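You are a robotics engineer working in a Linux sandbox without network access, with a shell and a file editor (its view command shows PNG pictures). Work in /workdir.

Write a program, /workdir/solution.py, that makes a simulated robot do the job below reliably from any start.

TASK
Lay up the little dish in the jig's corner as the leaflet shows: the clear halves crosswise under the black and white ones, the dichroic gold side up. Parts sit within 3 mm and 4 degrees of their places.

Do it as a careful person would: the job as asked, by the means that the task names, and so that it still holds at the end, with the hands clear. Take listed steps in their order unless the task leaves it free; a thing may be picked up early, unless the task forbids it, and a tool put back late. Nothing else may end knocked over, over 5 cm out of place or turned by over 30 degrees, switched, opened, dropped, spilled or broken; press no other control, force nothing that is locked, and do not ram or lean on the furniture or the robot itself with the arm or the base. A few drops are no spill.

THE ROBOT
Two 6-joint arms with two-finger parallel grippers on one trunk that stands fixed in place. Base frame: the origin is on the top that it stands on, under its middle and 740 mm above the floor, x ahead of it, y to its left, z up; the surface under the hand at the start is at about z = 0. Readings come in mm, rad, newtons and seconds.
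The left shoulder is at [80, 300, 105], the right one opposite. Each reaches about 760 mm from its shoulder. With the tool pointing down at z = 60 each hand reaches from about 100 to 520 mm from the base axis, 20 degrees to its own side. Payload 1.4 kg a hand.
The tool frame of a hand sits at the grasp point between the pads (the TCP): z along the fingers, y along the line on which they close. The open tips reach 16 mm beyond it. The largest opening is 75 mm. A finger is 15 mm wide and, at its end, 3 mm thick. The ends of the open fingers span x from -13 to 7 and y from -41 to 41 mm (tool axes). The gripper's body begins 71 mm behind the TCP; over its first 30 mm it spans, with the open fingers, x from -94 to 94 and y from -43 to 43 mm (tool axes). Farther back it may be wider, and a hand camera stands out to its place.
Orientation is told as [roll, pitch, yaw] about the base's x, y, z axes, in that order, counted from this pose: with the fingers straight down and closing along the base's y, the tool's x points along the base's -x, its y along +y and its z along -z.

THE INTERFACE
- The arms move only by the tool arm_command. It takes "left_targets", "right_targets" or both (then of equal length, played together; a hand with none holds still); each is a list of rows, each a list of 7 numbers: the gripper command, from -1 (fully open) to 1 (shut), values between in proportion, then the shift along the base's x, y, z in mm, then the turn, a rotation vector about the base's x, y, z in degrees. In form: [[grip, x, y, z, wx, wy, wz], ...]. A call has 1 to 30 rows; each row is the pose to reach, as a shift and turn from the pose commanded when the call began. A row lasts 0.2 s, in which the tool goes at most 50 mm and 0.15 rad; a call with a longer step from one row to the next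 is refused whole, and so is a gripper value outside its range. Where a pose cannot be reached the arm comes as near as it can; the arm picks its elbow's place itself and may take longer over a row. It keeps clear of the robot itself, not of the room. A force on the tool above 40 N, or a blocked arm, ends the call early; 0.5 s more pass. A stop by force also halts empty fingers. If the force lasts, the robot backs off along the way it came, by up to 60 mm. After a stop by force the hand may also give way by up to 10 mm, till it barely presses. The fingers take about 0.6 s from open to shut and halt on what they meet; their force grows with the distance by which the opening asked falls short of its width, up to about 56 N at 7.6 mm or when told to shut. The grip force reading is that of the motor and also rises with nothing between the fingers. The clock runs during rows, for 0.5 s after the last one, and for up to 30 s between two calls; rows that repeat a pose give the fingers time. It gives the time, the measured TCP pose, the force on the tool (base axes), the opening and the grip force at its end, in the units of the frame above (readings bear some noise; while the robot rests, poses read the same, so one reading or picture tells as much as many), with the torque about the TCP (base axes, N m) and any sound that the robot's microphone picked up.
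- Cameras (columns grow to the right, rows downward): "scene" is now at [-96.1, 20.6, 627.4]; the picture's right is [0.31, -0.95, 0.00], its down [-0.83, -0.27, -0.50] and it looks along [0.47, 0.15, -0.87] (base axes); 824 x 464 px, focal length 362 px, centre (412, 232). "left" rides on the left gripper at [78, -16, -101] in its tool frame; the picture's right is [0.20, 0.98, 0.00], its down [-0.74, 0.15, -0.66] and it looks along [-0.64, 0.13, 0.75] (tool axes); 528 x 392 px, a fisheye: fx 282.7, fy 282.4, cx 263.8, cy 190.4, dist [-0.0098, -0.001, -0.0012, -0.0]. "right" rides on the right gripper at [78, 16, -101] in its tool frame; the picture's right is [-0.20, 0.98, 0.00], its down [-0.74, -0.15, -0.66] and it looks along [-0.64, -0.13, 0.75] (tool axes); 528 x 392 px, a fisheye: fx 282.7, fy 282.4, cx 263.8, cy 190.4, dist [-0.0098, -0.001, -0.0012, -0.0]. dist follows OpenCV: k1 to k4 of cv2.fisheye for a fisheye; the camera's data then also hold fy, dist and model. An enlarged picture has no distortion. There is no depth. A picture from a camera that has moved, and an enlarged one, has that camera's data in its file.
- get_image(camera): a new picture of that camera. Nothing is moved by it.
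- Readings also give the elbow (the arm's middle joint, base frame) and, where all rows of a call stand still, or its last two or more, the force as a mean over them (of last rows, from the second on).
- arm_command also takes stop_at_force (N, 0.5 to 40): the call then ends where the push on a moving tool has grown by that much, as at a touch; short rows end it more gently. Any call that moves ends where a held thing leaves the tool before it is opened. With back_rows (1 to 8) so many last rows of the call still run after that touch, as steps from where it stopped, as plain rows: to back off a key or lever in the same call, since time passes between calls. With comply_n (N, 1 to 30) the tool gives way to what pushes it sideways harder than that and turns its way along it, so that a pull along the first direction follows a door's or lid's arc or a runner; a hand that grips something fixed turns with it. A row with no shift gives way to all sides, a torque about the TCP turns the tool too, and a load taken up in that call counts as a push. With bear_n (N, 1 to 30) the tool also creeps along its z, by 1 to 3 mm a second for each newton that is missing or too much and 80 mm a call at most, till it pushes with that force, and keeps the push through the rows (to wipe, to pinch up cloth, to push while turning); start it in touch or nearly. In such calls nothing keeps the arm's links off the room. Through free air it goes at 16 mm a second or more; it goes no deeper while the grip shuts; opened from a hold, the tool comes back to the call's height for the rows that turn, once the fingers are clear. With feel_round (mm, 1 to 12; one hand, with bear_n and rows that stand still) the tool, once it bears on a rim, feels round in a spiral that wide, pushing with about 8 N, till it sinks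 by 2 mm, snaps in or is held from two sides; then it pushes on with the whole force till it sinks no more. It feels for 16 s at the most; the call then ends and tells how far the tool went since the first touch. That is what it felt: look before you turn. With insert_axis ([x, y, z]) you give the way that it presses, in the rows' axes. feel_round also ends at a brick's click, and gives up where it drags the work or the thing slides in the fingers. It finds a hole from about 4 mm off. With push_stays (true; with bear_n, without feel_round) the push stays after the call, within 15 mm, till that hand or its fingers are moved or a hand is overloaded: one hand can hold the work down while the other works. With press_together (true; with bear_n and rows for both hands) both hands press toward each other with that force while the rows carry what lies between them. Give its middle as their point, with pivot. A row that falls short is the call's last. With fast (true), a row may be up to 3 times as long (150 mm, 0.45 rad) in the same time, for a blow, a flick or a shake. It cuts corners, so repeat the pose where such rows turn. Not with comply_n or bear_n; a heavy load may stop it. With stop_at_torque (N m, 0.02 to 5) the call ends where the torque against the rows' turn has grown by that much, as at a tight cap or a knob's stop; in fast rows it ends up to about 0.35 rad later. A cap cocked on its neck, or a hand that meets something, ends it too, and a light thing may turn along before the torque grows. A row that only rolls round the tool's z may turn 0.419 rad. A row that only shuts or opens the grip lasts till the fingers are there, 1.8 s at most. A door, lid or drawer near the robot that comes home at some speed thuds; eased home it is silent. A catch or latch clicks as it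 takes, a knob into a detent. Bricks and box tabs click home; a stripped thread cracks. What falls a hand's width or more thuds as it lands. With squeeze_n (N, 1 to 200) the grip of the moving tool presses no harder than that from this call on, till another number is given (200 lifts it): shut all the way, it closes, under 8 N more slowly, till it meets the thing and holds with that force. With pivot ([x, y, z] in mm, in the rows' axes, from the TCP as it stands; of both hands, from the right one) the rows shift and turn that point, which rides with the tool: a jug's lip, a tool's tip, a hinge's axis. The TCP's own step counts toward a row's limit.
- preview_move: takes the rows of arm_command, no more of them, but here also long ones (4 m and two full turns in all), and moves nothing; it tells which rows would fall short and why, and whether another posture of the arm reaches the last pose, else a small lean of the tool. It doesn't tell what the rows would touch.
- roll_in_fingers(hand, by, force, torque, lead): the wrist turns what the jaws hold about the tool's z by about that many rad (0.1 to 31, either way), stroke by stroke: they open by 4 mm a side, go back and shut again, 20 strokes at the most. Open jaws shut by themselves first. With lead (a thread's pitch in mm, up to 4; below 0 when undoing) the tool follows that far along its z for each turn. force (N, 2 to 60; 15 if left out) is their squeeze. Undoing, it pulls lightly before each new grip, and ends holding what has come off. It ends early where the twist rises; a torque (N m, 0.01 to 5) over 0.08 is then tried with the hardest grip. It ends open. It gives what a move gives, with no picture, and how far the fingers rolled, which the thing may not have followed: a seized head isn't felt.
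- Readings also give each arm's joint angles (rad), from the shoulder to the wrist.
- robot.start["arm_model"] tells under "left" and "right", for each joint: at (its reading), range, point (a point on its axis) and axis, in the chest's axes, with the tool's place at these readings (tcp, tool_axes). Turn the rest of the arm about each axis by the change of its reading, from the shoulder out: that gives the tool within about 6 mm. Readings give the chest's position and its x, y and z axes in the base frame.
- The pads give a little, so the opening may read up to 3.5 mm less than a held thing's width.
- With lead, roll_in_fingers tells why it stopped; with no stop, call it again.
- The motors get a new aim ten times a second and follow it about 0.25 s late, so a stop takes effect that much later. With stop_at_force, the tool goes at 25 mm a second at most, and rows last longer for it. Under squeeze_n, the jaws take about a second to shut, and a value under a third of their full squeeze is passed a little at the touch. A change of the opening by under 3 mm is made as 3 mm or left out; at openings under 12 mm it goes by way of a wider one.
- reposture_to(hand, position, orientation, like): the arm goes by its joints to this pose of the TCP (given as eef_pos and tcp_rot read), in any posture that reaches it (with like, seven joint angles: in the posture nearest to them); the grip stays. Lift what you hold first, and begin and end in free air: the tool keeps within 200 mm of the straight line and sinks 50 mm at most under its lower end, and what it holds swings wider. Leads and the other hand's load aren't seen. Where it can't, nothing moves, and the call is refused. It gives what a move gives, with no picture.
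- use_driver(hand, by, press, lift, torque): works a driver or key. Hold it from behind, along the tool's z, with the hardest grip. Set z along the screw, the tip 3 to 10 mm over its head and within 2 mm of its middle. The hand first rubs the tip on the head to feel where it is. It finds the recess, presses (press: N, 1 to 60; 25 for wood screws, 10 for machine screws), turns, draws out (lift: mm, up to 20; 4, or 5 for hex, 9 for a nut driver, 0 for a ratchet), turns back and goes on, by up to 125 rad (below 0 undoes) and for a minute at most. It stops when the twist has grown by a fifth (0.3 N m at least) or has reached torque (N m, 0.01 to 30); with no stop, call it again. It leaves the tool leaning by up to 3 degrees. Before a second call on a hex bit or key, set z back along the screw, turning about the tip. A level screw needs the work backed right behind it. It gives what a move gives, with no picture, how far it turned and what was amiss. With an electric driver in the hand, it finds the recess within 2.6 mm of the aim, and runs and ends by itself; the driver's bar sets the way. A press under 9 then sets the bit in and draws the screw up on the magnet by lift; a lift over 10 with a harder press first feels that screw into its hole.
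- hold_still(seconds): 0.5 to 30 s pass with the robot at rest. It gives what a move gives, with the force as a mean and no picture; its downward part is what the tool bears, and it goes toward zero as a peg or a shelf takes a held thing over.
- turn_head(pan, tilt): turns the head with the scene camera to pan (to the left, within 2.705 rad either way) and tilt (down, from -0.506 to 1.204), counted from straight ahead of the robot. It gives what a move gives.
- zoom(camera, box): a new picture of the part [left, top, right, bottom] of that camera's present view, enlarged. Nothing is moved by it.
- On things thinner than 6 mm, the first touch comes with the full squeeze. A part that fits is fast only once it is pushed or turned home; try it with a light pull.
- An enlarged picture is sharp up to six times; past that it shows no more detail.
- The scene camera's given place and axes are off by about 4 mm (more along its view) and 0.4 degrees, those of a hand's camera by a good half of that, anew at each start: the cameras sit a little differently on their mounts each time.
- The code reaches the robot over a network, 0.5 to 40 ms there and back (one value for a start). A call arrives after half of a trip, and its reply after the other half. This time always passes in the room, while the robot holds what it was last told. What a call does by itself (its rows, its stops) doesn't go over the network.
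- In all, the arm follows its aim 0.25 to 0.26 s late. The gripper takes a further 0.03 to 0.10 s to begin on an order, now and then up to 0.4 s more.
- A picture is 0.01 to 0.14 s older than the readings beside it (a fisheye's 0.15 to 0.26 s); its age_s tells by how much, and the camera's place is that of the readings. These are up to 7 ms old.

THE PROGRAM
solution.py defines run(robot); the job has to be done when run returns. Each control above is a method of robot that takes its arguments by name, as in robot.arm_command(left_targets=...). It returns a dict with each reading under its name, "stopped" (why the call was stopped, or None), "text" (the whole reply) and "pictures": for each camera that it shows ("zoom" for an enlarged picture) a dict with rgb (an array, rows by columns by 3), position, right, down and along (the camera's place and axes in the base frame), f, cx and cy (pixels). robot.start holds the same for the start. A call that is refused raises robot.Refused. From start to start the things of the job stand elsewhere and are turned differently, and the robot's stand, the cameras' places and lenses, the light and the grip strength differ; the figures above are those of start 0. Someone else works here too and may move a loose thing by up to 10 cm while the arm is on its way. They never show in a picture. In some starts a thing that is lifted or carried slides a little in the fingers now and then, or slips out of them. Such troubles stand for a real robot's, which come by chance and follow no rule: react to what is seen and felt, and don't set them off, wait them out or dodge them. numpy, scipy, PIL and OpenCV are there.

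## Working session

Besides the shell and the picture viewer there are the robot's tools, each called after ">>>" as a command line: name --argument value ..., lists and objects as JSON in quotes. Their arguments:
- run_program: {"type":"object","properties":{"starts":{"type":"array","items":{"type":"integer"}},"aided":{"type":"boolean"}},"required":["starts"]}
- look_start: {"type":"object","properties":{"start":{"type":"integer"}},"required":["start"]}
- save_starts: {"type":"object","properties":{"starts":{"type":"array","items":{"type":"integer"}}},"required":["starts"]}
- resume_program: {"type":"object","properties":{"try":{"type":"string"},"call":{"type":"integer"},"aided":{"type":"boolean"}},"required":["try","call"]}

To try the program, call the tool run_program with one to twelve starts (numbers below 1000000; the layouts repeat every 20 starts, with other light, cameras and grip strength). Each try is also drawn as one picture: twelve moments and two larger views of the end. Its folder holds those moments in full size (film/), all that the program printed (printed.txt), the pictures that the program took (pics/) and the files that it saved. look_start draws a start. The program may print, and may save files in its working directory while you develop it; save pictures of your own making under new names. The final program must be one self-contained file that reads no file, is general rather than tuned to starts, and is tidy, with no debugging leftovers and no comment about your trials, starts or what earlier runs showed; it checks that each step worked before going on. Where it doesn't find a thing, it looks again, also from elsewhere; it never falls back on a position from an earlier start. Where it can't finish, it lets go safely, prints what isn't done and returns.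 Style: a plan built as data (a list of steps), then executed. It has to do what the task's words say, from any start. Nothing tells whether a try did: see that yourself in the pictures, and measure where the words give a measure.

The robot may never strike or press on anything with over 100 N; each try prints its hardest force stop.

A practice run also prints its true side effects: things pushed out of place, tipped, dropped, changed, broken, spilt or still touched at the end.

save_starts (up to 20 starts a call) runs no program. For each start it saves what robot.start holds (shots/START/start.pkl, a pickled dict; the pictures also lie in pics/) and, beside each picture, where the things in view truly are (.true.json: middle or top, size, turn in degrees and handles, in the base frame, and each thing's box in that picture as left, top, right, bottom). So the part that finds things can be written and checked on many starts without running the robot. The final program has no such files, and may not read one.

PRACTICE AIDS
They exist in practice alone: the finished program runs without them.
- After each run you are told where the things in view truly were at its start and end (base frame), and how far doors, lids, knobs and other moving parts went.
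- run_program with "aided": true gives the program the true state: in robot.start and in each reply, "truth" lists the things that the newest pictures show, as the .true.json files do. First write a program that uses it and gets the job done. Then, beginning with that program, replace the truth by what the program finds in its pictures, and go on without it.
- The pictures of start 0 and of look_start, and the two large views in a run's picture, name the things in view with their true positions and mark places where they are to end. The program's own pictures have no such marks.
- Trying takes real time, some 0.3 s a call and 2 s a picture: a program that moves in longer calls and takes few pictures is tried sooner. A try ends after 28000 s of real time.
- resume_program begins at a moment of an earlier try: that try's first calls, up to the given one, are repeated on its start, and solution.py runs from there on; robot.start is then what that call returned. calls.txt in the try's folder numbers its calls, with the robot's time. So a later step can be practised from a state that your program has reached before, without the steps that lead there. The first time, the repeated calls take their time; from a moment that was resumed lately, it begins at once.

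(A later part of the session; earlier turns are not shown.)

```bash
cd /workdir && cat src/55_bench.py
```

```text
# ---------------------------------------------------------------- what is known of the table

PLAIN, GLIMPSE, FAINT = 0.68, 0.42, 0.2  # shares of a piece's outline that have to show
CHART_GRAIN = 4.0


class Bench:
    """The arms, the fixtures and the pieces, kept up to date by looking."""

    def __init__(self, robot, pieces):
        self.robot, self.pieces = robot, pieces
        self.arms = [Arm(robot, side) for side in ("left", "right")]
        self.fixtures, self.overview, self.blank, self.head_error = [], None, None, np.zeros(6)
        self.chart = None  # a top view of how far the bare table reaches round each spot
        self.belied = []  # pieces as they were thought to lie when a hand came for them and didn't see them

    @property
    def jig(self):
        return self.fixtures[0]

    def nearest(self, point):
        return sorted(self.fixtures, key=lambda fixture: fixture.distance(point))

    def others(self, piece):
        return [other for other in self.pieces if other is not piece and other.pose is not None]

    @property
    def fixed(self):
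        return [block for fixture in self.fixtures for block in fixture.blocks()]

    def blocks(self, piece=None, bearing=False):
        """Everything but the piece itself; with bearing, also without what lies on it."""
        others = [other for other in self.others(piece) if not (bearing and piece.pose is not None and other.lies_on(piece))]
        return self.fixed + [other.block for other in others]

    def park(self, bearing=PARK_BEARINGS[0]):
        for arm in self.arms:
            arm.park(bearing)

    def look(self, arm):
        """A hand camera's view, with the arm's pose corrected by it."""
        load = arm.load and arm.load.piece
        cover = [other.body(1) for other in self.others(load) if norm(other.pose[:3, 3] - arm.pose[:3, 3]) < 300]
        return arm.look(self.nearest(arm.pose[:3, 3])[:2], cover)

    def head_view(self, centre, half):
        """A close view from the head of half to each side of centre, the arms parked where they hide least of it."""
        area = centre + box_corners((-half, half), (-half, half), (0,))
        wanted = self.overview.covered([area], 0)
        for arm in self.arms:
            hidden = [(self.overview.covered(arm.bodies(arm.parking(b)), 0) & wanted).sum() for b in PARK_BEARINGS]
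            note("hidden", side=arm.side, share=100 * np.array(hidden) / max(1, wanted.sum()))  #DEV
            arm.park(PARK_BEARINGS[np.maximum(hidden, 0.15 * wanted.sum()).argmin()])
        view = zoom_on(self.robot, self.overview, area)
        view.pose = moved(view.pose, self.head_error)
        return view.without(view.covered([body for arm in self.arms for body in arm.bodies(arm.pose)], int(10 * view.scale(centre))))

    def hand_view(self, centre, half):
        """A view from the hand on that side, high enough to show about half to each side of centre."""
        arm = min(self.arms, key=lambda a: norm(a.linkage.base - centre))
        out = centre - arm.linkage.base
        bearing = flat(*arm.linkage.base[:2], np.degrees(np.arctan2(out[1], out[0])))
        self.arms[arm is self.arms[0]].park()
        arm.set_grip(75)
        arm.travel(bearing @ pointing_down(np.clip(norm(out[:2]), 200, 420), 0, half, 0))
        return self.look(arm)

    def jig_view(self):
        """A close view of the jig from the head, its camera's pose corrected by the jig's edges."""
        view = self.head_view(self.jig.centre, 100)
        step, _, count, _ = self.jig.match(view, lambda v: inverse(self.jig.pose) @ moved(view.pose, v), spread([4] * 3, [0.4] * 3),
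                                           (8, 4, 3, 3), 1.6, [piece.body(1) for piece in self.others(None)])
        if count < 60:
            raise Trouble("the jig isn't where it was")
        centre, corrected = self.jig.centre, moved(view.pose, step)
        if self.blank is None or norm(view.pixels(centre, corrected) - view.pixels(centre)) > view.scale(centre):
            view.pose, self.head_error = corrected, self.head_error + step
        note("jig_view", step=step, count=count, pose=view.pose)  #DEV
        return view

    def survey(self):
        """Finds the jig and the rests, or finds them again; moves the arms and the head where some are hidden."""
        (pan, tilt), found, now, home = self.robot.start["head pan, tilt"], [], 0, None
        for swing, bearing in product((0, 0.4, -0.4, -0.8), PARK_BEARINGS):
            self.park(bearing)
            if swing != now:
                self.robot.turn_head(pan=pan + swing, tilt=tilt)
            now, view = swing, View(self.robot.get_image(camera="scene")["pictures"]["scene"])
            found += find_fixtures(self.robot, view, found)
            if home is None and any(fixture.name == "jig" for fixture in found):
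                home, self.overview = swing, view
            if len(found) == 3:
                break
        if home is None:
            raise Trouble("the jig can't be seen")
        if home != now:
            self.robot.turn_head(pan=pan + home, tilt=tilt)
        for fixture in sorted(found, key=lambda f: f.name):
            self._adopt(fixture)
        rgb, seen = self.overview.top_view(self.overview.rgb, TABLE_MIDDLE, TABLE_HALF, CHART_GRAIN)
        bare = cv2.morphologyEx(((blueness(rgb) > 0.07) & seen).astype(np.uint8), cv2.MORPH_CLOSE, np.ones((7, 7)))  # small pieces aside
        self.chart = CHART_GRAIN * cv2.distanceTransform(np.pad(bare, 1), cv2.DIST_L2, 5)[1:-1, 1:-1]

    def _adopt(self, new):
        """Adds a fixture, or moves the known one, with what lies on it, to where it now is."""
        known = [f for f in self.fixtures if f.name == new.name and norm(f.centre - new.centre) < 130]
        if not known:
            self.fixtures.append(new)
            return
        old = min(known, key=lambda f: norm(f.centre - new.centre))
        turned = wrap(yaw_of(new.pose) - yaw_of(old.pose), 180)
        if norm(old.centre - new.centre) > 3 or abs(turned) > 1.5:
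            change = flat(*new.pose[:2, 3], yaw_of(old.pose) + turned) @ inverse(old.pose)
            for piece in self.others(None):
                if old.distance(piece.pose[:3, 3]) < 0:
                    piece.pose = change @ piece.pose
            old.pose = change @ old.pose

    def take_stock(self):
        """Finds the pieces where they are laid out, and so the ribs under them."""
        self.blank = self.jig_view()
        self.sweep({piece: [piece.kind] for piece in self.pieces}, self._rest_views(self.head_view) + self._rest_views(self.hand_view))
        for rest in self.fixtures[1:]:
            rest.ribs = [(inverse(rest.pose) @ where, size) for piece in self.others(None)
                         if rest.distance(piece.pose[:3, 3]) < 0 for where, size in piece.kind.ribs_under(piece.pose)]

    def sight(self, piece, view, blank=None):
        return Sight(view, piece.kind, self.fixtures, self.others(piece), blank)

    def confirm(self, piece, sight, doubt=0.08):
        """Whether the piece shows where it is thought to be; its pose is then measured anew."""
        T = sight.fit_resting(self.blocks(piece, True), piece.pose)
        pro, contra = sight.votes(T)
        if piece.kind == CLEAR:  # so little of it may show that the fit goes astray
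            kept = sight.votes(piece.pose)
            if kept[0] - 2 * kept[1] + 0.05 > pro - 2 * contra or kept[1] < min(0.03, kept[0] - 0.05):
                T, (pro, contra) = piece.pose, kept
        note("confirm", name=piece.kind.name, pro=pro, contra=contra, d=gap(T, piece.pose), pose=T)  #DEV
        shows = pro > 0.05 and contra < (0.2 if piece.kind == CLEAR else doubt) * pro
        piece.pose = T if shows else piece.pose
        return shows

    def likeliest(self, piece, sight, near, radius, turns=90):
        """The piece's likeliest pose within radius of near, and the shares of its outline for and against that."""
        twins = [other.pose for other in self.others(piece) if other.kind.name == piece.kind.name]
        for T in sight.find(self.blocks(piece, True), near, radius, turns):
            if all(norm(gap(T, twin)[:2]) > 10 for twin in twins):
                note("search", name=piece.kind.name, over=sight.kind.overturn, radius=radius, pro=sight.votes(T)[0], contra=sight.votes(T)[1], at=T[:3, 3], yaw=yaw_of(T), tilt=tilt_of(T), pose=T)  #DEV
                return (T, *sight.votes(T))
        return near, 0.0, 1.0

    def search(self, piece, sight, near, radius, turns=90, doubt=0.3):
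        """Whether the piece shows within radius of near, with so much doubt at most; its pose is then set."""
        T, pro, contra = self.likeliest(piece, sight, near, radius, turns)
        shows = pro > GLIMPSE and contra < (min(0.55, 2 * doubt) if piece.kind == CLEAR else doubt) * pro
        if piece.kind == CLEAR:  # other pieces hide much of it; in the corner the fences do too
            cornered = sight.blank and abs(T[2, 3] - PAPER_TOP) < 1
            shows = shows or pro > max(0.07 if cornered else FAINT, 5 * contra)
        if shows:
            piece.kind, piece.pose = sight.kind, T
        return shows

    def _rest_views(self, viewer):
        ends = [carry(rest.pose, (x, 0, RIB_TOP)) for rest in self.fixtures[1:] for x in (-62, 62)]
        return [(viewer, end, 90) for end in sorted(ends, key=lambda p: -abs(p[1]))]

    def sweep(self, wanted, views):
        """Looks for pieces (each with the ways it may lie) in one view (viewer, centre, half its width) after the other,
        till all are plain to see. For those that never are, the best glimpse will do."""
        glimpses = {piece: [] for piece in sorted(wanted, key=lambda piece: piece.kind == CLEAR)}
        for viewer, centre, half in views:
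            with suppress(Trouble):
                view = glimpses and viewer(centre, half)
                for piece, seen in list(glimpses.items()):
                    for kind in wanted[piece]:
                        sight = Sight(view, kind, self.fixtures, self.others(piece))
                        T, pro, contra = self.likeliest(piece, sight, pose(position=centre), half - 5)
                        belied = sum(kind == wrong.kind and norm(gap(T, wrong.pose)[:2]) < 15 for wrong in self.belied)
                        seen += [(pro - 2 * contra - 0.35 * belied - 0.1 * bool(kind.overturn), sight, T)] * int(pro > FAINT)
                    seen[:] = sorted(seen, key=lambda glimpse: -glimpse[0])[:6]
                    if seen and seen[0][0] > PLAIN:
                        _, sight, piece.pose = glimpses.pop(piece)[0]
                        piece.kind = sight.kind
        for piece, seen in glimpses.items():
            if not any(self.search(piece, sight, T, 10, 12) for _, sight, T in seen):
                piece.pose = None

    def locate(self, piece):
        """Looks for a piece where it was last, then all over the table, with the head and with a hand."""
        last = (self.jig.centre if piece.pose is None else piece.pose[:3, 3]) * [1, 1, 0] + [0, 0, 14]
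        spots = sorted(box_corners((190, 360, 500), range(-595, 596, 170), (14,)), key=lambda p: norm(p - last))
        tiles = [(self.head_view, spot, 130) for spot in spots]
        self.sweep({piece: POSTURES[piece.kind.name]}, [(self.head_view, last, 90), *tiles[:4], (self.hand_view, last, 110),
                                                        *tiles[4:], *self._rest_views(self.hand_view)])

    def inspect(self):
        """Looks at the jig and measures the pieces in it, the upper ones first."""
        view = self.jig_view()
        for piece in sorted(self.others(None), key=lambda p: -p.pose[2, 3]):
            if self.jig.distance(piece.pose[:3, 3]) < 0:
                sight = self.sight(piece, view, self.blank)
                if piece.kind == CLEAR and any(other.lies_on(piece) for other in self.others(piece)):
                    if sight.votes(piece.pose)[1] < 0.2:  # too little of it shows to measure it
                        continue
                if not (self.confirm(piece, sight) or self.search(piece, sight, piece.pose, 110)):
                    self.locate(piece)

    def bare_round(self, points, piece):
        """How far the bare table reaches round each point; the piece itself doesn't count."""
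        cells = (points[..., :2] - TABLE_MIDDLE[:2, 3] + TABLE_HALF) / CHART_GRAIN
        reach = [norm(points[..., :2] - other.pose[:2, 3]) - np.hypot(*other.kind.size[:2]) / 2 for other in self.others(piece)]
        return np.min([sample(self.chart, cells.reshape(len(points), -1, 2)).reshape(points.shape[:-1]), *reach], 0)

    def spots_on_rests(self, piece):
        """Places on the rests' mats with room for a piece."""
        spots = np.vstack([carry(rest.pose, footprint(220, 70, 10)) for rest in self.fixtures[1:]]) + [0, 0, MAT_TOP]
        area = spots[:, None] + footprint(*[np.hypot(*piece.kind.size[:2]) + 12] * 2)
        return spots[np.abs(height_map(self.blocks(), area) - MAT_TOP).max(1) < 0.1]

    def spots_on_table(self, piece, spacing=12):
        """Places on the bare table near a fixture with room for a piece and the fingers."""
        spots, radius = footprint(400, 1000, spacing) + (300, 0, 0), np.hypot(*piece.kind.size[:2]) / 2
        near = np.min([fixture.distance(spots) for fixture in self.fixtures], 0) < radius + 70
        return spots[near & (self.bare_round(spots, piece) > radius + 20)]
```

```bash
cd /workdir && cat src/60_work.py
```

```text
# ---------------------------------------------------------------- handling the pieces

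SQUEEZE = 15.0
FINGER_END = FINGER[0][2]  # a finger's thickness at its end
LEANS = (0, 8, -8, 16, -16)  # leaning the hand about its closing line adds reach
WIDE_GAP, NARROW_GAP, RELEASE_GAP = 8.0, 3.5, 3.0  # from each open finger to the piece
PUSH_OPENING, PUSH_GAP, OVERTRAVEL, SHOVE = 14.0, 4.5, 2.5, 20.0
MARGIN = 2.5  # round the fingers, where there is a choice
CLEARANCES = (82, 72, 60)  # from the hand to the upper arm, by rising risk that the robot stops short of itself
SCOOP_LEAN, TOPPLE_LEAN = -35, 45  # the hand leans no further than these over the table
TOPPLE_WAY = [(-30, 0, 0), (-60, 0, 0), (-85, 0, 4), (-100, 0, 25)]  # a row each


@dataclass(frozen=True)
class Footing:
    """What is under the fingertips. They go to height over it, give or take window; after a miss they try a step
    further, and higher than shallowest over a piece's underside their grip is unsafe."""
    height: float
    window: tuple
    step: float
    shallowest: float


AIR, FIRM = Footing(-1.6, (-1.0, 1.0), 1.5, 0.5), Footing(0.5, (-1.2, 1.2), 0.3, 2.1)
GLASS = Footing(1.3, (-0.5, 0.5), 0.3, 2.1)  # fingers that rub on loose glass drag it along


def hand_over(frame, lean):
    """The fingertips closing along a frame's y, leaning, with their lowest corner in its x-y plane."""
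    lean = np.radians(lean)
    return frame @ pose(turn([0, -lean, 0]) @ TOOL_DOWN, (0, 0, 5 * abs(np.sin(lean))))


def lowest(hand, opening):
    """The height of the fingertips' lowest corner."""
    corners = np.vstack([finger(opening, side, FINGER[:1]) for side in (-1, 1)]) + [0, 0, PAD_OVERHANG]
    return carry(hand, corners)[:, 2].min()


@dataclass
class Grasp:
    """A way to carry a piece: the hand's pose in the piece's frame, and that frame at both ends."""
    arm: Arm
    hand: np.ndarray
    width: float
    gap: float
    footing: Footing
    source: np.ndarray
    target: np.ndarray

    @property
    def is_short(self):
        """Whether the piece only has to be set right where it lies."""
        step = gap(self.target, self.source)
        return norm(step[:2]) < 9 and abs(step[2]) < 1 and norm(step[3:]) < 20


@dataclass
class Load:
    """A piece in the fingers; held is its pose in the frame of the fingertips."""
    piece: Piece
    held: np.ndarray
    width: float


class Worker:
    def __init__(self, bench):
        self.bench = bench
        self.snags = []  # poses of a hand in which it failed to get hold of a piece

    # ---- choosing how

    def floor(self, piece, hand, opening, room):
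        """For fingers that close from room further out: how far things reach above them, the footing that those
        give, and whether anything higher is within the margin."""
        reach = opening / 2 + np.linspace(1.5, room + FINGER_END, 6)
        points = carry(hand, [(x, y, z) for x, z in FINGER_EDGE for y in (*-reach, *reach)])
        fixed, blocks = self.bench.fixed, self.bench.blocks(piece)
        firm, floor, near = ((height_map(things, points, grow) - points[:, 2]).max()
                             for things, grow in ((fixed, 0), (blocks, 0), (blocks, MARGIN)))
        return floor, AIR if floor < -2 else GLASS if floor > firm else FIRM, near > max(floor, -3.5) + 1.5

    def snags_at(self, hand):
        return sum(norm(gap(hand, snag)[:3]) < 5 and norm(gap(hand, snag)[3:]) < 22 for snag in self.snags)

    def ease(self, arm, hand, risk):
        """How well an arm reaches a pose and sees its landmark from there; None where it doesn't reach."""
        if norm((hand[:3, 3] - arm.linkage.base)[:2]) > 540:
            return None
        room, clearance = np.min([arm.linkage.room(raised(hand, height)) for height in (0, 45)], 0)
        if room < 0.02 or clearance < CLEARANCES[risk]:
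            return None
        fixture = self.bench.nearest(hand[:3, 3])[0]
        rays = carry(inverse(hand @ arm.mount) @ fixture.pose, fixture.edges[:, :3])
        return (rays[:, 2] > 0.72 * norm(rays)).mean() + 3 * min(room, 0.2)

    def best(self, arm, options, risk=1):
        """Of (hand pose, anything) pairs the one that an arm does most easily, after its ease."""
        rated = [(self.ease(arm, hand, risk), hand, extra) for hand, extra in options]
        return max((r for r in rated if r[0] is not None), key=lambda r: r[0], default=None)

    def plan_carry(self, piece, source, target):
        """The plainest grasp with room for the fingers at both ends, or None."""
        kind = piece.kind
        turns = [flat(0, 0, angle) for angle in range(0, 360, kind.period)]
        for (shift, angle, width), gap_, lean, risk in sorted(product(kind.grips, (WIDE_GAP, NARROW_GAP), LEANS, range(3)), key=lambda o: (
                abs(o[0][0]) / kind.size[0] * 15 + o[0][1] / 45 + (WIDE_GAP - o[1]) / 2 + abs(o[2]) / 10 + 6 * o[3])):
            grip, starts, ends = flat(shift, 0, angle), [], []
            for T in turns:
                hand = hand_over(source @ T @ grip, lean)
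                floor, footing, tight = self.floor(piece, hand, width, gap_)
                if floor < 1 and (footing, gap_) != (GLASS, WIDE_GAP) and tight + self.snags_at(hand) <= risk:
                    deeper = kind.is_round and footing == AIR  # fingers that meet a dome ride up on it
                    starts.append((raised(hand, max(floor, 0) + footing.height - deeper), (source @ T, footing)))
                hand = hand_over(target @ T @ grip, lean)
                floor, _, tight = self.floor(piece, hand, width, RELEASE_GAP)
                if floor < 1.3 and tight <= risk:
                    ends.append((hand, target @ T))
            rated = [(arm, self.best(arm, starts, risk), self.best(arm, ends, risk)) for arm in self.bench.arms]
            rated = [r for r in rated if r[1] and r[2]]
            if rated:
                arm, (_, hand, (start, footing)), (_, _, end) = max(rated, key=lambda r: r[1][0] + r[2][0])
                if norm(gap(end, start)[:3]) < 9:  # it only has to be set right: by the least turn
                    end = min((T for _, T in ends), key=lambda T: norm(gap(T, start)))
                note("grasp", name=kind.name, side=arm.side, shift=shift, angle=angle, gap=gap_, lean=lean, risk=risk, foot=footing.height, at=start[:3, 3], to=end[:3, 3])  #DEV
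                return Grasp(arm, inverse(start) @ hand, width, gap_, footing, start, end)
        return None

    def plan_aside(self, piece, target=None):
        """A grasp that takes a piece to a free place, from where an arm can take it on to target."""
        for free_spots in (self.bench.spots_on_rests, self.bench.spots_on_table):
            spots = free_spots(piece)
            reach = np.array([norm(spots - arm.linkage.base) for arm in self.bench.arms])
            far = norm(spots - piece.pose[:3, 3]) if target is None else reach.max(0)
            spots = spots[[k for k in np.argsort(far) if 200 < reach[:, k].min() and far[k] < 450]]
            for spot, yaw in product(spots[:30:3], (0, 90)):
                between = flat(*spot[:2], yaw, spot[2])
                grasp = self.plan_carry(piece, piece.pose, between)
                if grasp and (target is None or self.plan_carry(piece, between, target)):
                    return grasp
        return None

    def plan_scoop(self, piece, source, arm):
        """The best grip in which the hand leans far back, over bare table, as best gives it."""
        options = []
        for start in (source @ flat(0, 0, angle) for angle in range(0, 360, piece.kind.period)):
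            hand = hand_over(start, SCOOP_LEAN)
            if self.bench.bare_round(carry(start, box_corners((65, 100), (0,), (0,))), piece).min() > 50 and not self.snags_at(hand):
                floor, footing, _ = self.floor(piece, hand, piece.kind.size[1], WIDE_GAP)
                if floor < 1:
                    options.append((raised(hand, max(floor, 0) + footing.height), (start, footing)))
        return self.best(arm, options, 0)

    def plan_stretch(self, piece, arm):
        """A frame on the table behind which it is widely bare, and along which an arm can draw its hand back; or None."""
        frames = [flat(*spot[:2], yaw) for spot in footprint(340, 1200, 25) + (320, 0, 0) for yaw in range(0, 360, 20)
                  if 200 < norm(spot - arm.linkage.base) < 540]
        room = self.bench.bare_round(np.array([carry(T, box_corners(range(-200, 1, 25), (0,), (0,))) for T in frames]), piece).min(1)
        rated = [(self.bench.jig.distance(T[:3, 3]) / 20 - min(bare, 70), T) for T, bare in zip(frames, room) if bare > 40]
        for _, T in sorted(rated, key=lambda r: r[0]):
            if all(self.ease(arm, hand_over(T @ pose(position=way), TOPPLE_LEAN), 0) for way in ((0, 0, 0), TOPPLE_WAY[-1])):
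                return T
        return None

    def plan_overturn(self, piece):
        """A grasp that stands a piece on its end, or else one that takes it to where that can be done; or None."""
        stretches = {arm: self.plan_stretch(piece, arm) for arm in self.bench.arms}
        arms = [arm for arm in stretches if stretches[arm] is not None]
        for arm in arms:
            scoop = self.plan_scoop(piece, piece.pose, arm)
            if scoop:
                _, hand, (start, footing) = scoop
                target = hand_over(stretches[arm], TOPPLE_LEAN) @ inverse(hand) @ start
                note("grasp", name=piece.kind.name, side=arm.side, topple=stretches[arm][:2, 3], yaw=yaw_of(stretches[arm]), at=start[:3, 3], start=yaw_of(start))  #DEV
                return Grasp(arm, inverse(start) @ hand, piece.kind.size[1], WIDE_GAP, footing, start, target)
        places = [flat(*spot[:2], yaw) for spot in self.bench.spots_on_table(piece, 30) for yaw in range(0, piece.kind.period, 45)]
        rated = [(scoop[0], T) for T in places for arm in arms for scoop in [self.plan_scoop(piece, T, arm)] if scoop]
        rated.sort(key=lambda r: norm(gap(r[1], piece.pose)[:2]) / 400 - r[0])
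        return next(filter(None, (self.plan_carry(piece, piece.pose, T) for _, T in rated[:40:4])), None)

    # ---- moving by sight

    def steer(self, arm, goal, within, window, seen=None):
        """Brings the fingertips to goal(), to within so many mm sideways and into a window (low, high) in height.

        seen(view) may change the goal after each look."""
        def there(slack):
            off = gap(arm.pose, raised(goal(), floor)) / slack
            return norm(off[:2]) < within and window[0] < off[2] < window[1] and norm(off[3:]) < 1.2

        arm.strain, floor = min(arm.strain, 0.0), 0.0
        for slack in 1 + np.arange(8) / 10:
            for _ in range(4):
                arm.go(raised(goal(), floor), tries=1, stride=8)
                if there(slack) or arm.strain > TOUCH:
                    break
            view = self.bench.look(arm)
            if seen:
                seen(view)
            note("steer", k=slack, off=gap(arm.pose, raised(goal(), floor)), strain=arm.strain)  #DEV
            if arm.strain > TOUCH:  # the hand has met something
                floor = arm.pose[2, 3] - goal()[2, 3]
                arm.go(raised(arm.pose, arm.strain - LIGHT_TOUCH), tries=1)
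                if floor > 3 + 2 * np.sqrt(arm.doubt[2, 2]):
                    raise Trouble("something is under the fingers")
            if there(slack):
                return
        raise Trouble("the hand doesn't come to its place")

    def approach(self, arm, hand, height):
        self.bench.arms[arm is self.bench.arms[0]].park()
        arm.travel(raised(hand, height))
        return self.bench.look(arm)

    # ---- picking up and laying down

    def pick(self, piece, grasp):
        arm, bench, footing = grasp.arm, self.bench, grasp.footing
        piece.pose = grasp.source
        radius = 12 if bench.nearest(piece.pose[:3, 3])[0].distance(piece.pose[:3, 3]) < 0 else 35
        opening = min(75, grasp.width + 2 * grasp.gap)
        faint = piece.kind == CLEAR and bench.jig.distance(piece.pose[:3, 3]) < 0  # among the jig's lines only the head makes it out

        def goal():
            return piece.pose @ grasp.hand

        def measure(view):
            sight = bench.sight(piece, view)
            if not (faint or bench.confirm(piece, sight) or bench.search(piece, sight, piece.pose, radius, 12, 0.55)):
                bench.belied.append(copy(piece))
                raise Trouble(f"the {piece.kind.name} isn't where it was")
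            if norm(gap(piece.pose, grasp.source)) > radius:
                raise Trouble(f"the {piece.kind.name} has moved")

        def check(view):
            pro, contra = bench.sight(piece, view).votes(piece.pose)
            if contra > max(pro, 0.3):
                measure(view)

        def refine(view):
            if faint or not bench.confirm(piece, bench.sight(piece, view), 0.25):
                check(view)

        arm.set_grip(75)
        measure(self.approach(arm, goal(), 50))
        arm.set_grip(opening)
        self.snags.append(goal())
        deeper = 0.0
        for _ in range(3):
            self.steer(arm, lambda: raised(goal(), 14), 2.5, (-3, 3), refine)
            self.steer(arm, lambda: raised(goal(), -deeper), 1.2, footing.window, check)
            if footing == FIRM:
                arm.touch_down()
            arm.set_grip(0, squeeze_n=SQUEEZE)
            arm.set_grip(0)
            off = (inverse(goal()) @ arm.pose)[:3, 3]
            hand = grasp.hand @ pose(position=(off[0], 0, footing.height if footing == FIRM else off[2]))
            note("gripped", name=piece.kind.name, opening=arm.opening, off=off, tips=lowest(hand, grasp.width))  #DEV
            if arm.holds(grasp.width) and (grasp.is_short or lowest(hand, grasp.width) < footing.shallowest):
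                arm.load = Load(piece, inverse(hand), grasp.width)
                self.snags.pop()
                return
            deeper += footing.step * (-1 if arm.opening > grasp.width + 1.5 else 1)
            arm.set_grip(max(13, opening))
            arm.go(raised(arm.pose, 14), tries=1, stride=5)
        raise Trouble(f"the fingers missed the {piece.kind.name}")

    def measure_load(self, arm, view):
        """Sees how the piece sits in the fingers: it can slide along them and swing about their closing line."""
        load = arm.load
        sight, axes = self.bench.sight(load.piece, view), np.kron(np.eye(2), load.held[:3, :3].T)
        swing, twist = (4, 0.5) if load.piece.kind.is_half else (0.01, 0.01) if load.piece.kind.is_round else (1, 1)
        T = sight.fit(arm.pose @ load.held, axes @ spread(4, 0.7, 0.5, 0.3, swing, twist) @ axes.T)
        pro, contra = sight.votes(T)
        note("load", name=load.piece.kind.name, pro=pro, contra=contra, d=gap(inverse(arm.pose) @ T, load.held))  #DEV
        if pro > 0.06 and contra < 0.4 * pro:
            load.held = inverse(arm.pose) @ T

    def lay(self, grasp):
        arm, load = grasp.arm, grasp.arm.load

        def goal():
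            """Neither the piece nor the fingertips quite touch: fingers that rub would drag the glass below."""
            hand = grasp.target @ inverse(load.held)
            return raised(hand, max(1.0, 2 + grasp.target[2, 3] - lowest(hand, load.width)))

        if grasp.is_short:
            arm.go(raised(arm.pose, 2.5), tries=1)
        else:
            self.measure_load(arm, self.approach(arm, goal(), 30))
            self.steer(arm, lambda: raised(goal(), 8), 2.5, (-3, 3), lambda view: self.measure_load(arm, view))
        in_jig = self.bench.jig.distance(grasp.target[:3, 3]) < 0
        self.steer(arm, goal, 0.8 if in_jig and not load.piece.kind.is_half else 1.5, (-0.8, 1.2))
        self.release(arm)

    def release(self, arm):
        load, T = arm.load, arm.pose @ arm.load.held
        load.piece.pose = load.piece.kind.settled(self.bench.blocks(load.piece), *T[:2, 3], yaw_of(T))
        arm.load = None
        arm.set_grip(max(13, load.width + 2 * RELEASE_GAP))
        note("released", name=load.piece.kind.name, at=(inverse(self.bench.jig.pose) @ T)[:3, 3], tips=arm.pose[2, 3])  #DEV
        arm.go(raised(arm.pose, 14), tries=1, stride=5)

    def topple(self, grasp):
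        """Stands the held piece on its end, nearly upright, and lets go on the move: it falls on its other face."""
        arm, piece = grasp.arm, grasp.arm.load.piece
        hand = raised(grasp.target, -carry(grasp.target, piece.kind.shape)[:, 2].min()) @ inverse(arm.load.held)
        arm.rise(75)
        self.approach(arm, hand, 75 - hand[2, 3])
        arm.go(raised(hand, 25))
        self.bench.look(arm)
        arm.go(raised(hand, 4), tries=1, stride=6)
        arm.touch_down()
        note("topple", tips=arm.pose[:3, 3], want=hand[:3, 3], tilt=tilt_of(arm.pose), strain=arm.strain)  #DEV
        if globals().get("PEEK"): arm.picture()  #DEV
        back = flat(0, 0, yaw_of(hand) + 180)
        piece.pose = flat(*(hand[:3, 3] + carry(back, TOPPLE_WAY[1]))[:2])
        arm.open_on_the_way([pose(position=carry(back, way)) @ arm.pose for way in TOPPLE_WAY])
        self.bench.locate(piece)

    def carry_piece(self, piece, grasp):
        self.pick(piece, grasp)
        (self.topple if tilt_of(grasp.target) > 45 else self.lay)(grasp)

    def let_go(self):
        """Sets down what a hand still holds, right where it is, and frees the fingers."""
        for arm in self.bench.arms:
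            if arm.load and arm.holds(arm.load.width):
                T, piece = arm.pose @ arm.load.held, arm.load.piece
                resting = piece.kind.settled(self.bench.blocks(piece), *T[:2, 3], yaw_of(T))
                drop = T[2, 3] - carry(resting, slab(piece.kind.size))[:, 2].max()
                if drop > 0 and arm.strain < 2:
                    with suppress(Trouble):
                        arm.go(raised(arm.pose, -drop), tries=1, stride=6)
            if arm.load:
                self.release(arm)

    # ---- pushing

    def plan_push(self, piece, outward):
        """The arm, its pose, the footing and the point for a push on the side of a piece that faces outward, or None."""
        size, T = piece.kind.size, piece.pose
        depth = min(size[k] / 2 / max(abs(T[:3, k] @ outward), 1e-6) for k in (0, 1))
        side = T[:3, 3] + depth * outward
        side[2] = level_of(T, side)
        frame = flat(*(side + (PUSH_GAP + FINGER_END + PUSH_OPENING / 2) * outward)[:2],
                     np.degrees(np.arctan2(outward[1], outward[0])) + 90, side[2])
        for lean in LEANS:
            options = []
            for T in (flat(0, 0, angle) for angle in (0, 180)):
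                floor, footing, _ = self.floor(piece, hand_over(frame @ T, lean), PUSH_OPENING - 3, PUSH_GAP - 1.5)
                height, roll = (1.6, -2.0) if footing == GLASS else (1.0, 0.0)  # the idle finger stays off the glass
                if floor < 1:
                    options.append((hand_over(frame @ nudge([0, 0, max(floor, -3) + height, roll, 0, 0]) @ T, lean), footing))
            rated = [(self.best(arm, options), arm) for arm in self.bench.arms]
            rated = [(best[0] + 0.5 * (not arm.parked), arm, *best[1:]) for best, arm in rated if best]
            if rated:
                return (*max(rated, key=lambda r: r[0])[1:], side)
        return None

    def push(self, piece, outward, way):
        """Slides a piece against outward by up to way. The hand stands still and one opening finger does the
        pushing, which is far steadier than the arm. Returns whether there was room for the fingers."""
        plan = self.plan_push(piece, outward)
        if plan is None:
            return False
        arm, hand, footing, side = plan
        self.approach(arm, hand, 30)
        arm.set_grip(PUSH_OPENING)
        self.steer(arm, lambda: raised(hand, 9), 2.0, (-3, 3))
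        self.steer(arm, lambda: hand, 1.5, footing.window if footing == GLASS else (-1.0, 0.8))
        before = arm.pose[:3, 3]
        ahead = (before - side) @ outward - FINGER_END
        opening = min(75, 2 * (ahead + way + OVERTRAVEL))
        arm.set_grip(opening)
        yielded = max(0, (arm.pose[:3, 3] - before) @ outward)
        note("pushed", name=piece.kind.name, side=arm.side, way=way, tips=lowest(arm.pose, arm.opening), want=opening, got=arm.opening, yielded=yielded)  #DEV
        arm.set_grip(max(PUSH_OPENING, arm.opening - 2 * (yielded + 2)))
        arm.go(raised(arm.pose, 14), tries=1, stride=5)
        piece.pose = pose(position=-min(way, opening / 2 - ahead) * outward) @ piece.pose
        return True

    def can_take(self, piece, T):
        """Whether there is ample room for the fingers round a piece at T."""
        for (shift, angle, width), side in product(piece.kind.grips, (0, 180)):
            hand = hand_over(T @ flat(shift, 0, angle + side), 0)
            floor, _, tight = self.floor(piece, hand, width, NARROW_GAP)
            if floor < 1 and not (tight or self.snags_at(hand)) and any(self.ease(arm, hand, 1) for arm in self.bench.arms):
                return True
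        return False

    def shove(self, piece):
        """Slides a piece that the fingers can't get round toward the nearest place where they can, or else the way that is
        free for longest. Returns whether it could."""
        blocks, options = self.bench.blocks(piece), []
        for outward in (flat(0, 0, yaw_of(piece.pose) + angle)[:3, 0] for angle in range(0, 360, 90)):
            T, way, arrived = piece.pose, 0, False
            while way < 150 and not arrived:
                level, T = T[2, 3], piece.kind.settled(blocks, *(T[:3, 3] - 7 * outward)[:2], yaw_of(piece.pose))
                if T[2, 3] > level + 1:
                    break
                way, arrived = way + 7, self.can_take(piece, T)
            options.append((way if arrived else 1000 - way, way, outward))
        note("shove", options=[o[0] for o in options])  #DEV
        return any(self.push(piece, outward, min(way, SHOVE)) for _, way, outward in sorted(options, key=lambda o: o[0]) if way)
```

```bash
cd /workdir && cat src/50_pieces.py src/25_survey.py
```

```text
# ---------------------------------------------------------------- the pieces and how they look

NEUTRAL = np.array([1.30, 1.116, 0.69], np.float32)  # grey, in units of the blue table's colour
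GRAIN = 0.7  # mm between the samples across a piece's edge
SLOPES = np.array(sorted(product(np.sinh(np.linspace(-2.4, 2.4, 41)) / 7, repeat=2), key=lambda s: np.hypot(*s)))


def slab(size, grow=0.0):
    """The corners of a box that stands on its frame's x-y plane."""
    x, y = size[0] / 2 + grow, size[1] / 2 + grow
    return box_corners((-x, x), (-y, y), (0, size[2]))


def footprint(length, width, spacing=5.0):
    """Points that cover a rectangle."""
    return box_corners(*(np.linspace(-v / 2, v / 2, int(v / spacing) + 2) for v in (length, width)), (0,))


def tilt_of(T):
    return np.degrees(np.arccos(min(1.0, abs(T[2, 2]))))


def level_of(T, points):
    """The heights of a pose's x-y plane at points."""
    return T[2, 3] - (points[..., :2] - T[:2, 3]) @ T[:2, 2] / T[2, 2]


def height_map(blocks, points, grow=0.0):
    """The height of the uppermost block at each point or within grow of it; the table is at zero."""
    heights, xy = np.zeros(points.shape[:-1]), points.reshape(-1, 3)[:, :2]
    (x, y), radius = xy.mean(0), norm(np.ptp(xy, axis=0)) + 2 * grow
    for where, size in blocks:
        if np.hypot(where[0, 3] - x, where[1, 3] - y) > radius + (size[0] + size[1]) / 2:
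            continue
        top = level_of(where, points) + size[2]
        local = carry(inverse(where), np.concatenate([points[..., :2], top[..., None]], -1))
        heights = np.maximum(heights, top * (np.abs(local[..., :2]) < np.array(size[:2]) / 2 + grow).all(-1))
    return heights


@dataclass(frozen=True)
class Kind:
    """A sort of piece, lying one way up. Its frame has the origin in the middle of the underside and x along its length."""
    name: str
    size: tuple
    stuff: str
    overturn: int = 0  # degrees about y from the right way up

    @property
    def is_half(self):
        return self.size[0] > 75

    @property
    def is_round(self):
        return self.stuff == "turquoise" and self.overturn != 90

    @property
    def period(self):
        """After how many degrees of turn it looks the same."""
        return 30 if self.is_round else 360 if self.overturn == 90 else 90 if self.size[0] == self.size[1] else 180

    @property
    def shape(self):
        """The corners of the part whose outline shows best."""
        length, width, height = self.size
        if self.stuff == "turquoise":  # a dome on a low foot
            rings = [(-4.5, 0.9)] + [(7 * np.sin(a) - 2.5, np.cos(a)) for a in np.linspace(0, 1.35, 6)]
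            dome = [p[:3] for z, share in rings for p in around((0, 0, z), share * width / 2, 16)]
            return carry(nudge([0, 0, height / 2, 0, self.overturn, 0]), dome)
        heights = {"black": (0, 1), "clear": (0.5,)}.get(self.stuff, (1,))
        return box_corners((-length / 2, length / 2), (-width / 2, width / 2), np.multiply(heights, height))

    @property
    def sole(self):
        """Points of the underside, but for a rim as wide as a measured place may be off."""
        return footprint(*np.subtract(self.size[:2], 7 if self.is_half else 4), 4)

    @property
    def grips(self):
        """The ways to take it by its edges: the shift along it, the turn of the closing line from across it, the width."""
        length, width, _ = self.size
        shifts = (0, 15, -15, 30, -30) if self.is_half else (0, 10, -10) if length > 35 else (0, 3, -3)
        return [(shift, 0, width) for shift in shifts] + [(0, 90, length)] * (self.period == 180 and not self.is_half)

    def ribs_under(self, T):
        """The ribs that bear it where it was laid out on a rest."""
        length, width, _ = self.size
        spots, size = (((-30, 30), (8, 30)) if self.is_half else ((-13, 13), (6, 16)) if length > 35
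                       else ((0,), (0.65 * length, 0.65 * width)))
        return [(flat(*T[:2, 3], yaw_of(T), MAT_TOP) @ flat(x, 0), (*size, RIB_TOP - MAT_TOP)) for x in spots]

    def settled(self, blocks, x, y, yaw):
        """The pose in which it comes to rest on the blocks: the one that leaves its middle lowest."""
        whole, slopes = (footprint(2, 2), SLOPES[:1]) if self.stuff == "turquoise" else (self.sole, SLOPES)
        slope = np.zeros(2)
        for _ in range(2):
            points = whole / np.hypot(1, [*slope, 0])
            heights = (height_map(blocks, carry(flat(x, y, yaw), points)) - slopes @ points[:, :2].T).max(1).round(1)
            slope = slopes[heights.argmin()]
            if norm(slope) < 0.15:
                break
        return flat(x, y, yaw, heights.min()) @ pose(turn(np.arctan([slope[1], -slope[0], 0])))


def brightness(view):
    return np.log(blur(2 * view.rgb[..., 0] + view.rgb[..., 1], 0.6) + 15)


class Sight:
    """What a view shows of one kind of piece: an image that rises inward across the piece's outline."""

    def __init__(self, view, kind, fixtures, others=(), blank=None):
        self.kind, self.view, self.blank = kind, view, blank if kind.stuff == "clear" else None
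        table = blueness(blur(view.rgb, 2)) > 0.07
        light = np.median(view.rgb[table], 0) * NEUTRAL if table.sum() > 200 else view.rgb.mean()
        r, g, b = np.moveaxis(blur(view.rgb, 0.6) / light, 2, 0)
        wooden = view.covered([carry(f.pose, box_corners(*zip(f.low[0], f.high[0]))) for f in fixtures], 5)
        grey, pale, gold, green = (r + g + b) / 3, np.minimum(r, b), (g - b) / (g + 0.15), (g - r) / (g + 0.15)
        # The image, its rise at the outline, half the samples that the rise takes, and where the stuff may be.
        self.image, self.rise, self.way, self.stuff = {
            "clear": (brightness(view), 0.03, 2, grey > 0),
            "black": (-np.log(grey + 0.05), 0.2, 3, grey < 0.56),
            "white": (np.log(pale + 0.05), 0.13, 3, (pale > 0.7) & (r < 1.12 * b)),
            "gold": (gold, 0.25, 2, gold > np.where(wooden, 0.38, 0.15)),
            "turquoise": (green, 0.2, 3, green > 0.26)}[kind.stuff]
        self.span = 8.0 if kind.stuff == "clear" else 4.0 if kind.is_half else 1.0  # mm along the edge to average
        self.ground = table | wooden
        if kind.is_half:
            self.stuff |= view.covered([other.body() for other in others if not other.kind.is_half], 2)
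        if kind.stuff == "clear":
            self._leave_out_clutter(fixtures, others)
        else:
            self.view = view.without(view.covered([other.body() for other in others if other.kind.stuff == kind.stuff], 1))

    def _leave_out_clutter(self, fixtures, others):
        """Clear glass is faint: takes away blank, a view of the empty jig, and masks all other edges."""
        view, blank = self.view, self.blank
        if blank:
            spots = view.on_level(view.rays(np.dstack(np.indices(view.free.shape)[::-1])), PAPER_TOP)
            self.image = self.image - sample(brightness(blank), blank.pixels(spots))
        scale = view.scale(min((f.centre for f in fixtures), key=lambda c: norm(c - view.pose[:3, 3])))
        kernel = np.ones((2 * int(scale) + 1,) * 2, np.uint8)
        steps = np.hypot(*np.gradient(blur(cv2.morphologyEx(self.image, cv2.MORPH_CLOSE, kernel), 0.4 * scale)))
        mask = cv2.dilate((steps * scale > 0.17).astype(np.uint8), kernel)
        rim = np.array(round_rectangle(*self.kind.shape[[0, -1]], self.kind.size[2] / 2))
        known = [(f.pose, f.edges if blank else np.vstack([f.edges, f.marks]), 3.5) for f in fixtures]
        shadows = [(f.pose, f.edges[f.edges[:, 2] < 1], 8) for f in fixtures]
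        for where, edges, width in known + shadows + [(other.pose, rim, 3.5) for other in others if other.kind == self.kind]:
            ends = np.stack([view.pixels(carry(where, edges[:, :3] + k * edges[:, 3:])) for k in (-1.5, 1.5)], 1)
            cv2.polylines(mask, list(np.clip(ends, -5000, 5000).round().astype(np.int32)), False, 1, int(width * scale))
        self.view = view.without((mask > 0) | ~self.ground | view.covered([other.body() for other in others if other.kind != self.kind], 4))

    def _strength(self, v, way):
        """How much of an edge there is at each sample of rows that run inward; from one up it is beyond doubt."""
        def at(k):
            return np.roll(v, -k, 1)

        if self.kind.stuff != "clear":
            return (at(way) - at(-way)) / self.rise * np.sqrt(self.way / way)
        # Glass shows as a thin dark line or a slight, sharp step; a shadow's slope is neither.
        line = (at(2) + at(-2)) / 2 - v
        step = at(2) - at(-2) - np.maximum(at(5) - at(2), at(-2) - at(-5))
        return np.maximum(line, 0.7 * step) / self.rise

    def guesses(self, frame, radius, yaws):
        """Poses in the x-y plane of frame, within radius, whose sides have the most edges near them."""
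        half = radius + np.hypot(*self.kind.size[:2]) / 2 + 6
        (image, seen), (stuff, _) = (self.view.top_view(v.astype(np.float32), frame, (half, half), GRAIN) for v in (self.image, self.stuff))
        layers, n = np.dstack([image, seen, stuff]).astype(np.float32), len(image)
        cells = [int(round(v / GRAIN)) for v in self.kind.size[:2]]
        slack, span, scores = 2 if cells[1] > 20 else 1, int(self.span / GRAIN) * 2 + 1, []
        for yaw in yaws:
            M = cv2.getRotationMatrix2D((n // 2, n // 2), yaw, 1)
            image, seen, stuff = cv2.split(cv2.warpAffine(layers, M, (n, n)))
            total = 0
            for quarter in range(4):  # each side in turn, as the left one
                depth, length = cells[::-1] if quarter % 2 else cells
                free = cv2.blur(np.ascontiguousarray(np.rot90(seen, quarter)), (3, span)) > 0.7
                strength = self._strength(cv2.blur(np.ascontiguousarray(np.rot90(image, quarter)), (1, span)), self.way)
                votes = cv2.dilate(ramp(strength, 0.6, 1) * free, np.ones((1, 2 * slack + 1)))
                votes = cv2.blur(votes - 0.4 * free * (1 - votes), (1, length))
                total = total + np.rot90(np.roll(votes, depth // 2, 1), -quarter) * length / (2 * sum(cells))
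            total = blur(total.astype(np.float32), slack) - 2 * ramp(cv2.blur((1 - stuff) * seen, tuple(cells)), 0.4, 0.9)
            scores.append(cv2.warpAffine(total, M, (n, n), flags=cv2.WARP_INVERSE_MAP | cv2.INTER_LINEAR))
        outside = np.hypot(*grid(half, GRAIN, 0)) > radius
        return [T for T, score in peaks(np.array(scores) - 9 * outside, yaws, frame, GRAIN, 8, 4) if score > 0.05]

    def _within(self, T):
        """Pixels on the top of a piece at T."""
        px = self.view.pixels(carry(raised(T, 0.8 * self.kind.size[2]), 0.65 * footprint(*self.kind.size[:2], 3)))
        return px[self.view.shows(px)]

    def _across(self, T, reach, way):
        """Points of the outline at T, their inward normals, and pixels, edge strengths and visibility along those."""
        points, outward = outline(self.view, carry(T, self.kind.shape), spacing=2.5 if self.kind.is_half else 1.0)
        px, scale, n = self.view.pixels(points), self.view.scale(T[:3, 3]), int(reach / GRAIN) + 1
        offsets = np.arange(-n - 5, n + 6) * GRAIN * scale
        v = profiles(self.image, px, -outward, offsets, self.span * scale)
        within = self._within(T)
        if self.kind.stuff != "clear" and len(within):  # only a rise to the piece's own level is its edge
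            level = np.median(sample(self.image, within[None]))
            level = np.clip(v[:, n + 5:].max(1, keepdims=True), level - 4 * self.rise, level)  # gloss makes it uneven
            v = np.clip(v, level - 2.5 * self.rise, level)
        seen = profiles(self.view.free.astype(np.float32), px, -outward, offsets, self.span * scale) > 0.7
        seen &= self.view.shows(px)[:, None] | (np.abs(px - self.view.centre) < self.view.centre - 4).all(1)[:, None]
        seen &= np.roll(seen, 1, 1) & np.roll(seen, -1, 1)
        seen[:, :5] = seen[:, -5:] = False
        return points, px, -outward, offsets[5:-5], (self._strength(v, way) * seen)[:, 5:-5], seen[:, 5:-5]

    def fit(self, T, prior, reaches=(6, 4, 2.5, 1.5)):
        """The pose near T whose outline lies on the picture's edges; prior is the doubt about T in its own axes."""
        x = np.zeros(6)
        for reach in reaches:
            points, px, inward, offsets, strength, _ = self._across(T @ nudge(x), reach, 1)
            offset, _, height = strongest(np.minimum(strength, 1 + 0.2 * strength), offsets, offsets[-1])
            points, found, ok = carry(inverse(T @ nudge(x)), points), px + offset[:, None] * inward, height > 0.7
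            x = robust_fit(lambda v: ((self.view.pixels(carry(T @ nudge(v), points)) - found) * inward).sum(1)[ok],
                           prior, offsets[-1] / 6, x, 3)[0]
        return T @ nudge(x)

    def _glints(self, T):
        """Whether the lamps are mirrored in its middle, as they are in a dome and not in a flat face."""
        px = self.view.pixels(carry(raised(T, 4), footprint(9, 9, 0.4)))[None]
        red = sample(blur(self.view.rgb[..., 0], 0.25 * self.view.scale(T[:3, 3])), px)
        return np.max(red) - np.median(red) > 0.35 * np.median(sample(self.view.rgb[..., 1], px))

    def votes(self, T):
        """The shares of the outline that speak for and against a piece at T; the rest is hidden."""
        _, px, inward, offsets, strength, seen = self._across(T, 6, self.way)
        middle = len(offsets) // 2
        votes, seen = ramp(strength[:, middle - 1:middle + 2].max(1), 0.6, 1), seen[:, middle]
        around_it = (px + 1.3 * offsets[0] * inward)[seen]
        under_it = self.view.pixels(carry(T, self.kind.sole)) if self.kind == CLEAR else ()
        for mask, spots in ((self.stuff, self._within(T)), (self.ground, around_it), (self.ground, under_it)):
            if len(spots) and sample(mask.astype(np.float32), spots[None]).mean() < 0.45:
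                return 0.0, 1.0
        if self.kind.is_round and self.view.fisheye is None and self._glints(T) != (self.kind == PEBBLE):
            return 0.0, 1.0
        return (votes * seen).mean(), ((1 - votes) * seen).mean()

    def fit_resting(self, blocks, T):
        """Like fit, for a piece that lies on the blocks about where T is."""
        for _ in range(2):
            resting = self.kind.settled(blocks, *T[:2, 3], yaw_of(T))
            resting[:2, 3] = self.view.on_level(T[:3, 3] - self.view.pose[:3, 3], resting[2, 3])[:2]
            lean = 0.2 + min(tilt_of(resting) / 5, 3)
            T = self.fit(resting, spread(5, 5, lean / 2, lean, lean, 0.01 if self.kind.is_round else 6))
            if norm(gap(T, resting)[:2]) < 1.5 or tilt_of(resting) < 1:
                break
        return T

    def find(self, blocks, near, radius, turns):
        """Poses within radius and turns (degrees) of near in which the piece may lie, the likeliest first."""
        kind, starts, middle = self.kind, [], self.kind.shape[:, 2].mean()
        spins = range(0, 360, 30) if kind.overturn == 90 and turns > 30 else (0,)  # a rounded outline hardly tells the yaw
        turns = 0 if kind.stuff == "turquoise" else min(turns, kind.period / 2)
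        for guess in self.guesses(flat(*near[:2, 3], yaw_of(near), near[2, 3] + middle), radius, np.arange(-turns, turns + 1, 3.0)):
            ray, heights = guess[:3, 3] - self.view.pose[:3, 3], range(27, -1, -3)
            options = [kind.settled(blocks, *self.view.on_level(ray, z + middle)[:2], yaw_of(guess)) for z in heights]
            options = [raised(T, z - T[2, 3]) for T, z in zip(options, heights) if abs(T[2, 3] - z) <= 2]
            if kind.is_half:  # a leaning one has another outline than the guess
                options.append(self.fit(raised(guess, -middle), spread(10, 10, 6, 20, 20, 8), (14, 10, 7, 5, 3)))
            for T in options:
                if all(norm(gap(T, other)) > 3.5 for other in starts):
                    starts += [T @ flat(0, 0, spin) for spin in spins]
        found = [self.fit_resting(blocks, T) for T in starts]
        return sorted(found, key=lambda T: np.dot(self.votes(T), (-1, 0.5)) - 0.002 * T[2, 3] + 0.005 * tilt_of(T))


@dataclass(eq=False)
class Piece:
    kind: Kind
    pose: np.ndarray = None

    def body(self, grow=0.0):
        return carry(self.pose, slab(self.kind.size, grow))

    @property
    def block(self):
        return self.pose, self.kind.size

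    def lies_on(self, other):
        points = carry(self.pose, self.kind.sole)
        under = height_map([other.block], points)
        return (under > 0).any() and np.median((points[:, 2] - under)[under > 0]) > -1.6


CLEAR, BLACK, WHITE = (Kind(stuff + " half", (100, 50, 3), stuff) for stuff in ("clear", "black", "white"))
BROAD, SLIM = Kind("broad bar", (42, 12, 3), "gold"), Kind("slim bar", (42, 6, 3), "gold")
OBLONG, SQUARE = Kind("oblong", (27, 21, 3), "gold"), Kind("square", (14, 14, 3), "gold")
PEBBLE = Kind("pebble", (16, 16, 9), "turquoise")
# How a piece may lie after a fall. The gold ones are black below; a pebble may stay on its rim.
POSTURES = {kind.name: [kind] for kind in (CLEAR, BLACK, WHITE)}
POSTURES.update({kind.name: [kind, replace(kind, stuff="black", overturn=180)] for kind in (BROAD, SLIM, OBLONG, SQUARE)})
POSTURES[PEBBLE.name] = [PEBBLE, replace(PEBBLE, overturn=180), replace(PEBBLE, size=(9, 16, 16), overturn=90)]
# ---------------------------------------------------------------- finding them with the head camera

TABLE_MIDDLE, TABLE_HALF, SURVEY_GRAIN = flat(300, 0, z=11), (260, 800), 2.0


def stuff_maps(rgb, seen):
    """How much each cell of a top view looks like table, wood, mat and paper."""
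    blue = blueness(rgb)
    table, warm = ramp(blue, 0.04, 0.1) * seen, ramp(-blue, 0.035, 0.075) * seen
    level = rgb.sum(2) / np.median(rgb[table > 0.9].sum(1))
    return table, warm, (1 - table) * (1 - warm) * seen * ramp(-level, -0.95, -0.8), (1 - table) * seen * ramp(level, 0.95, 1.15)


def grid(half, grain, yaw):
    """The coordinates of a square kernel's cells in axes turned by yaw."""
    x, y = np.meshgrid(*[np.arange(-int(half / grain), int(half / grain) + 1) * grain] * 2)
    c, s = np.cos(np.radians(yaw)), np.sin(np.radians(yaw))
    return c * x + s * y, c * y - s * x


def mean_over(mask):
    return (mask / mask.sum()).astype(np.float32)


def correlate(image, kernel):
    return cv2.filter2D(image.astype(np.float32), -1, kernel.astype(np.float32), borderType=cv2.BORDER_CONSTANT)


def jig_score(maps, yaw):
    table, warm, _, light = maps
    x, y = grid(135, SURVEY_GRAIN, yaw)
    d = np.maximum(abs(x), abs(y)) - 83.5
    board, paper, fence = mean_over(d < -1), mean_over((d < 0) & (x > -57) & (y < 57)), mean_over((d < 0) & ((x < -60) | (y > 60)))
    return (correlate(table, mean_over((d > 3) & (d < 12)) - 2 * board) + correlate(warm, 0.5 * paper - 0.3 * fence)
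            + correlate(light, 0.5 * board))


def rest_score(maps, yaw):
    table, warm, dark, _ = maps
    x, y = grid(165, SURVEY_GRAIN, yaw)
    d = np.maximum(abs(x) - 135, abs(y) - 62)
    board = mean_over(d < -1)
    return (correlate(table, mean_over((d > 3) & (d < 12)) - 2 * board) + correlate(warm, mean_over((d < 0) & (d > -5)) - 0.5 * board)
            + correlate(dark, 0.5 * mean_over(d < -6)))


def peaks(scores, yaws, frame, grain, apart, count):
    """The best poses in a stack of score maps (one a yaw, centred on frame), with their scores."""
    best, found = scores.max(0), []
    for _ in range(count):
        row, column = np.unravel_index(best.argmax(), best.shape)
        x, y = (np.array([column, row]) - np.array(best.shape[::-1]) // 2) * grain
        found.append((frame @ flat(x, y, yaws[scores[:, row, column].argmax()]), best[row, column]))
        cv2.circle(best, (int(column), int(row)), int(apart / grain), -99, -1)
    return found


def guess_fixtures(view):
    """Likely jigs and rests in a picture of the whole table, the best first."""
    maps = stuff_maps(*view.top_view(view.rgb, TABLE_MIDDLE, TABLE_HALF, SURVEY_GRAIN))
    ground, guesses = raised(TABLE_MIDDLE, -TABLE_MIDDLE[2, 3]), []
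    for name, boxes, marks, score, yaws, count in (("jig", JIG_BOXES, JIG_MARKS, jig_score, range(0, 360, 5), 2),
                                                   ("rest", REST_BOXES, (), rest_score, range(0, 180, 4), 4)):
        scores = np.array([score(maps, yaw) for yaw in yaws])
        middle = flat(*np.add(*boxes[0][:2])[:2] / 2)
        guesses += [Fixture(name, boxes, where @ inverse(middle), marks)
                    for where, value in peaks(scores, yaws, ground, SURVEY_GRAIN, 110, count) if value > 0.7]
    return guesses


def zoom_on(robot, view, points):
    """An enlarged picture of the part of the head camera's view that holds these points."""
    px, size = view.pixels(points), np.array(view.free.shape[::-1])
    half = size / 2 * np.clip((np.ptp(px, axis=0) / size).max(), 1 / 6, 1)
    centre = np.clip((px.min(0) + px.max(0)) / 2, half, size - half)
    return View(robot.zoom(camera="scene", box=[int(v) for v in (*(centre - half), *(centre + half))])["pictures"]["zoom"])


def find_fixtures(robot, view, known):
    """The further jigs and rests in the head camera's view whose edges bear a closer look."""
    found = list(known)
    for guess in guess_fixtures(view):
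        alike = sum(other.name == guess.name for other in found)
        if alike == (1 if guess.name == "jig" else 2) or not all(40 < f.distance(guess.centre) < 700 for f in found):
            continue
        close = zoom_on(robot, view, carry(guess.pose, box_corners(*zip(guess.low[0] - 25, guess.high[0] + 25))))
        x, _, count, share = guess.match(close, lambda v: inverse(guess.pose @ flat(*v)) @ close.pose,
                                         spread(8, 8, 4), (16, 8, 5, 4, 3), slack=1.6)
        guess.pose = guess.pose @ flat(*x)
        note("fixture", name=guess.name, at=guess.centre[:2], yaw=yaw_of(guess.pose), x=x, count=count, share=share)  #DEV
        if count > 80 and share > 0.2:
            found.append(guess)
    return found[len(known):]
```

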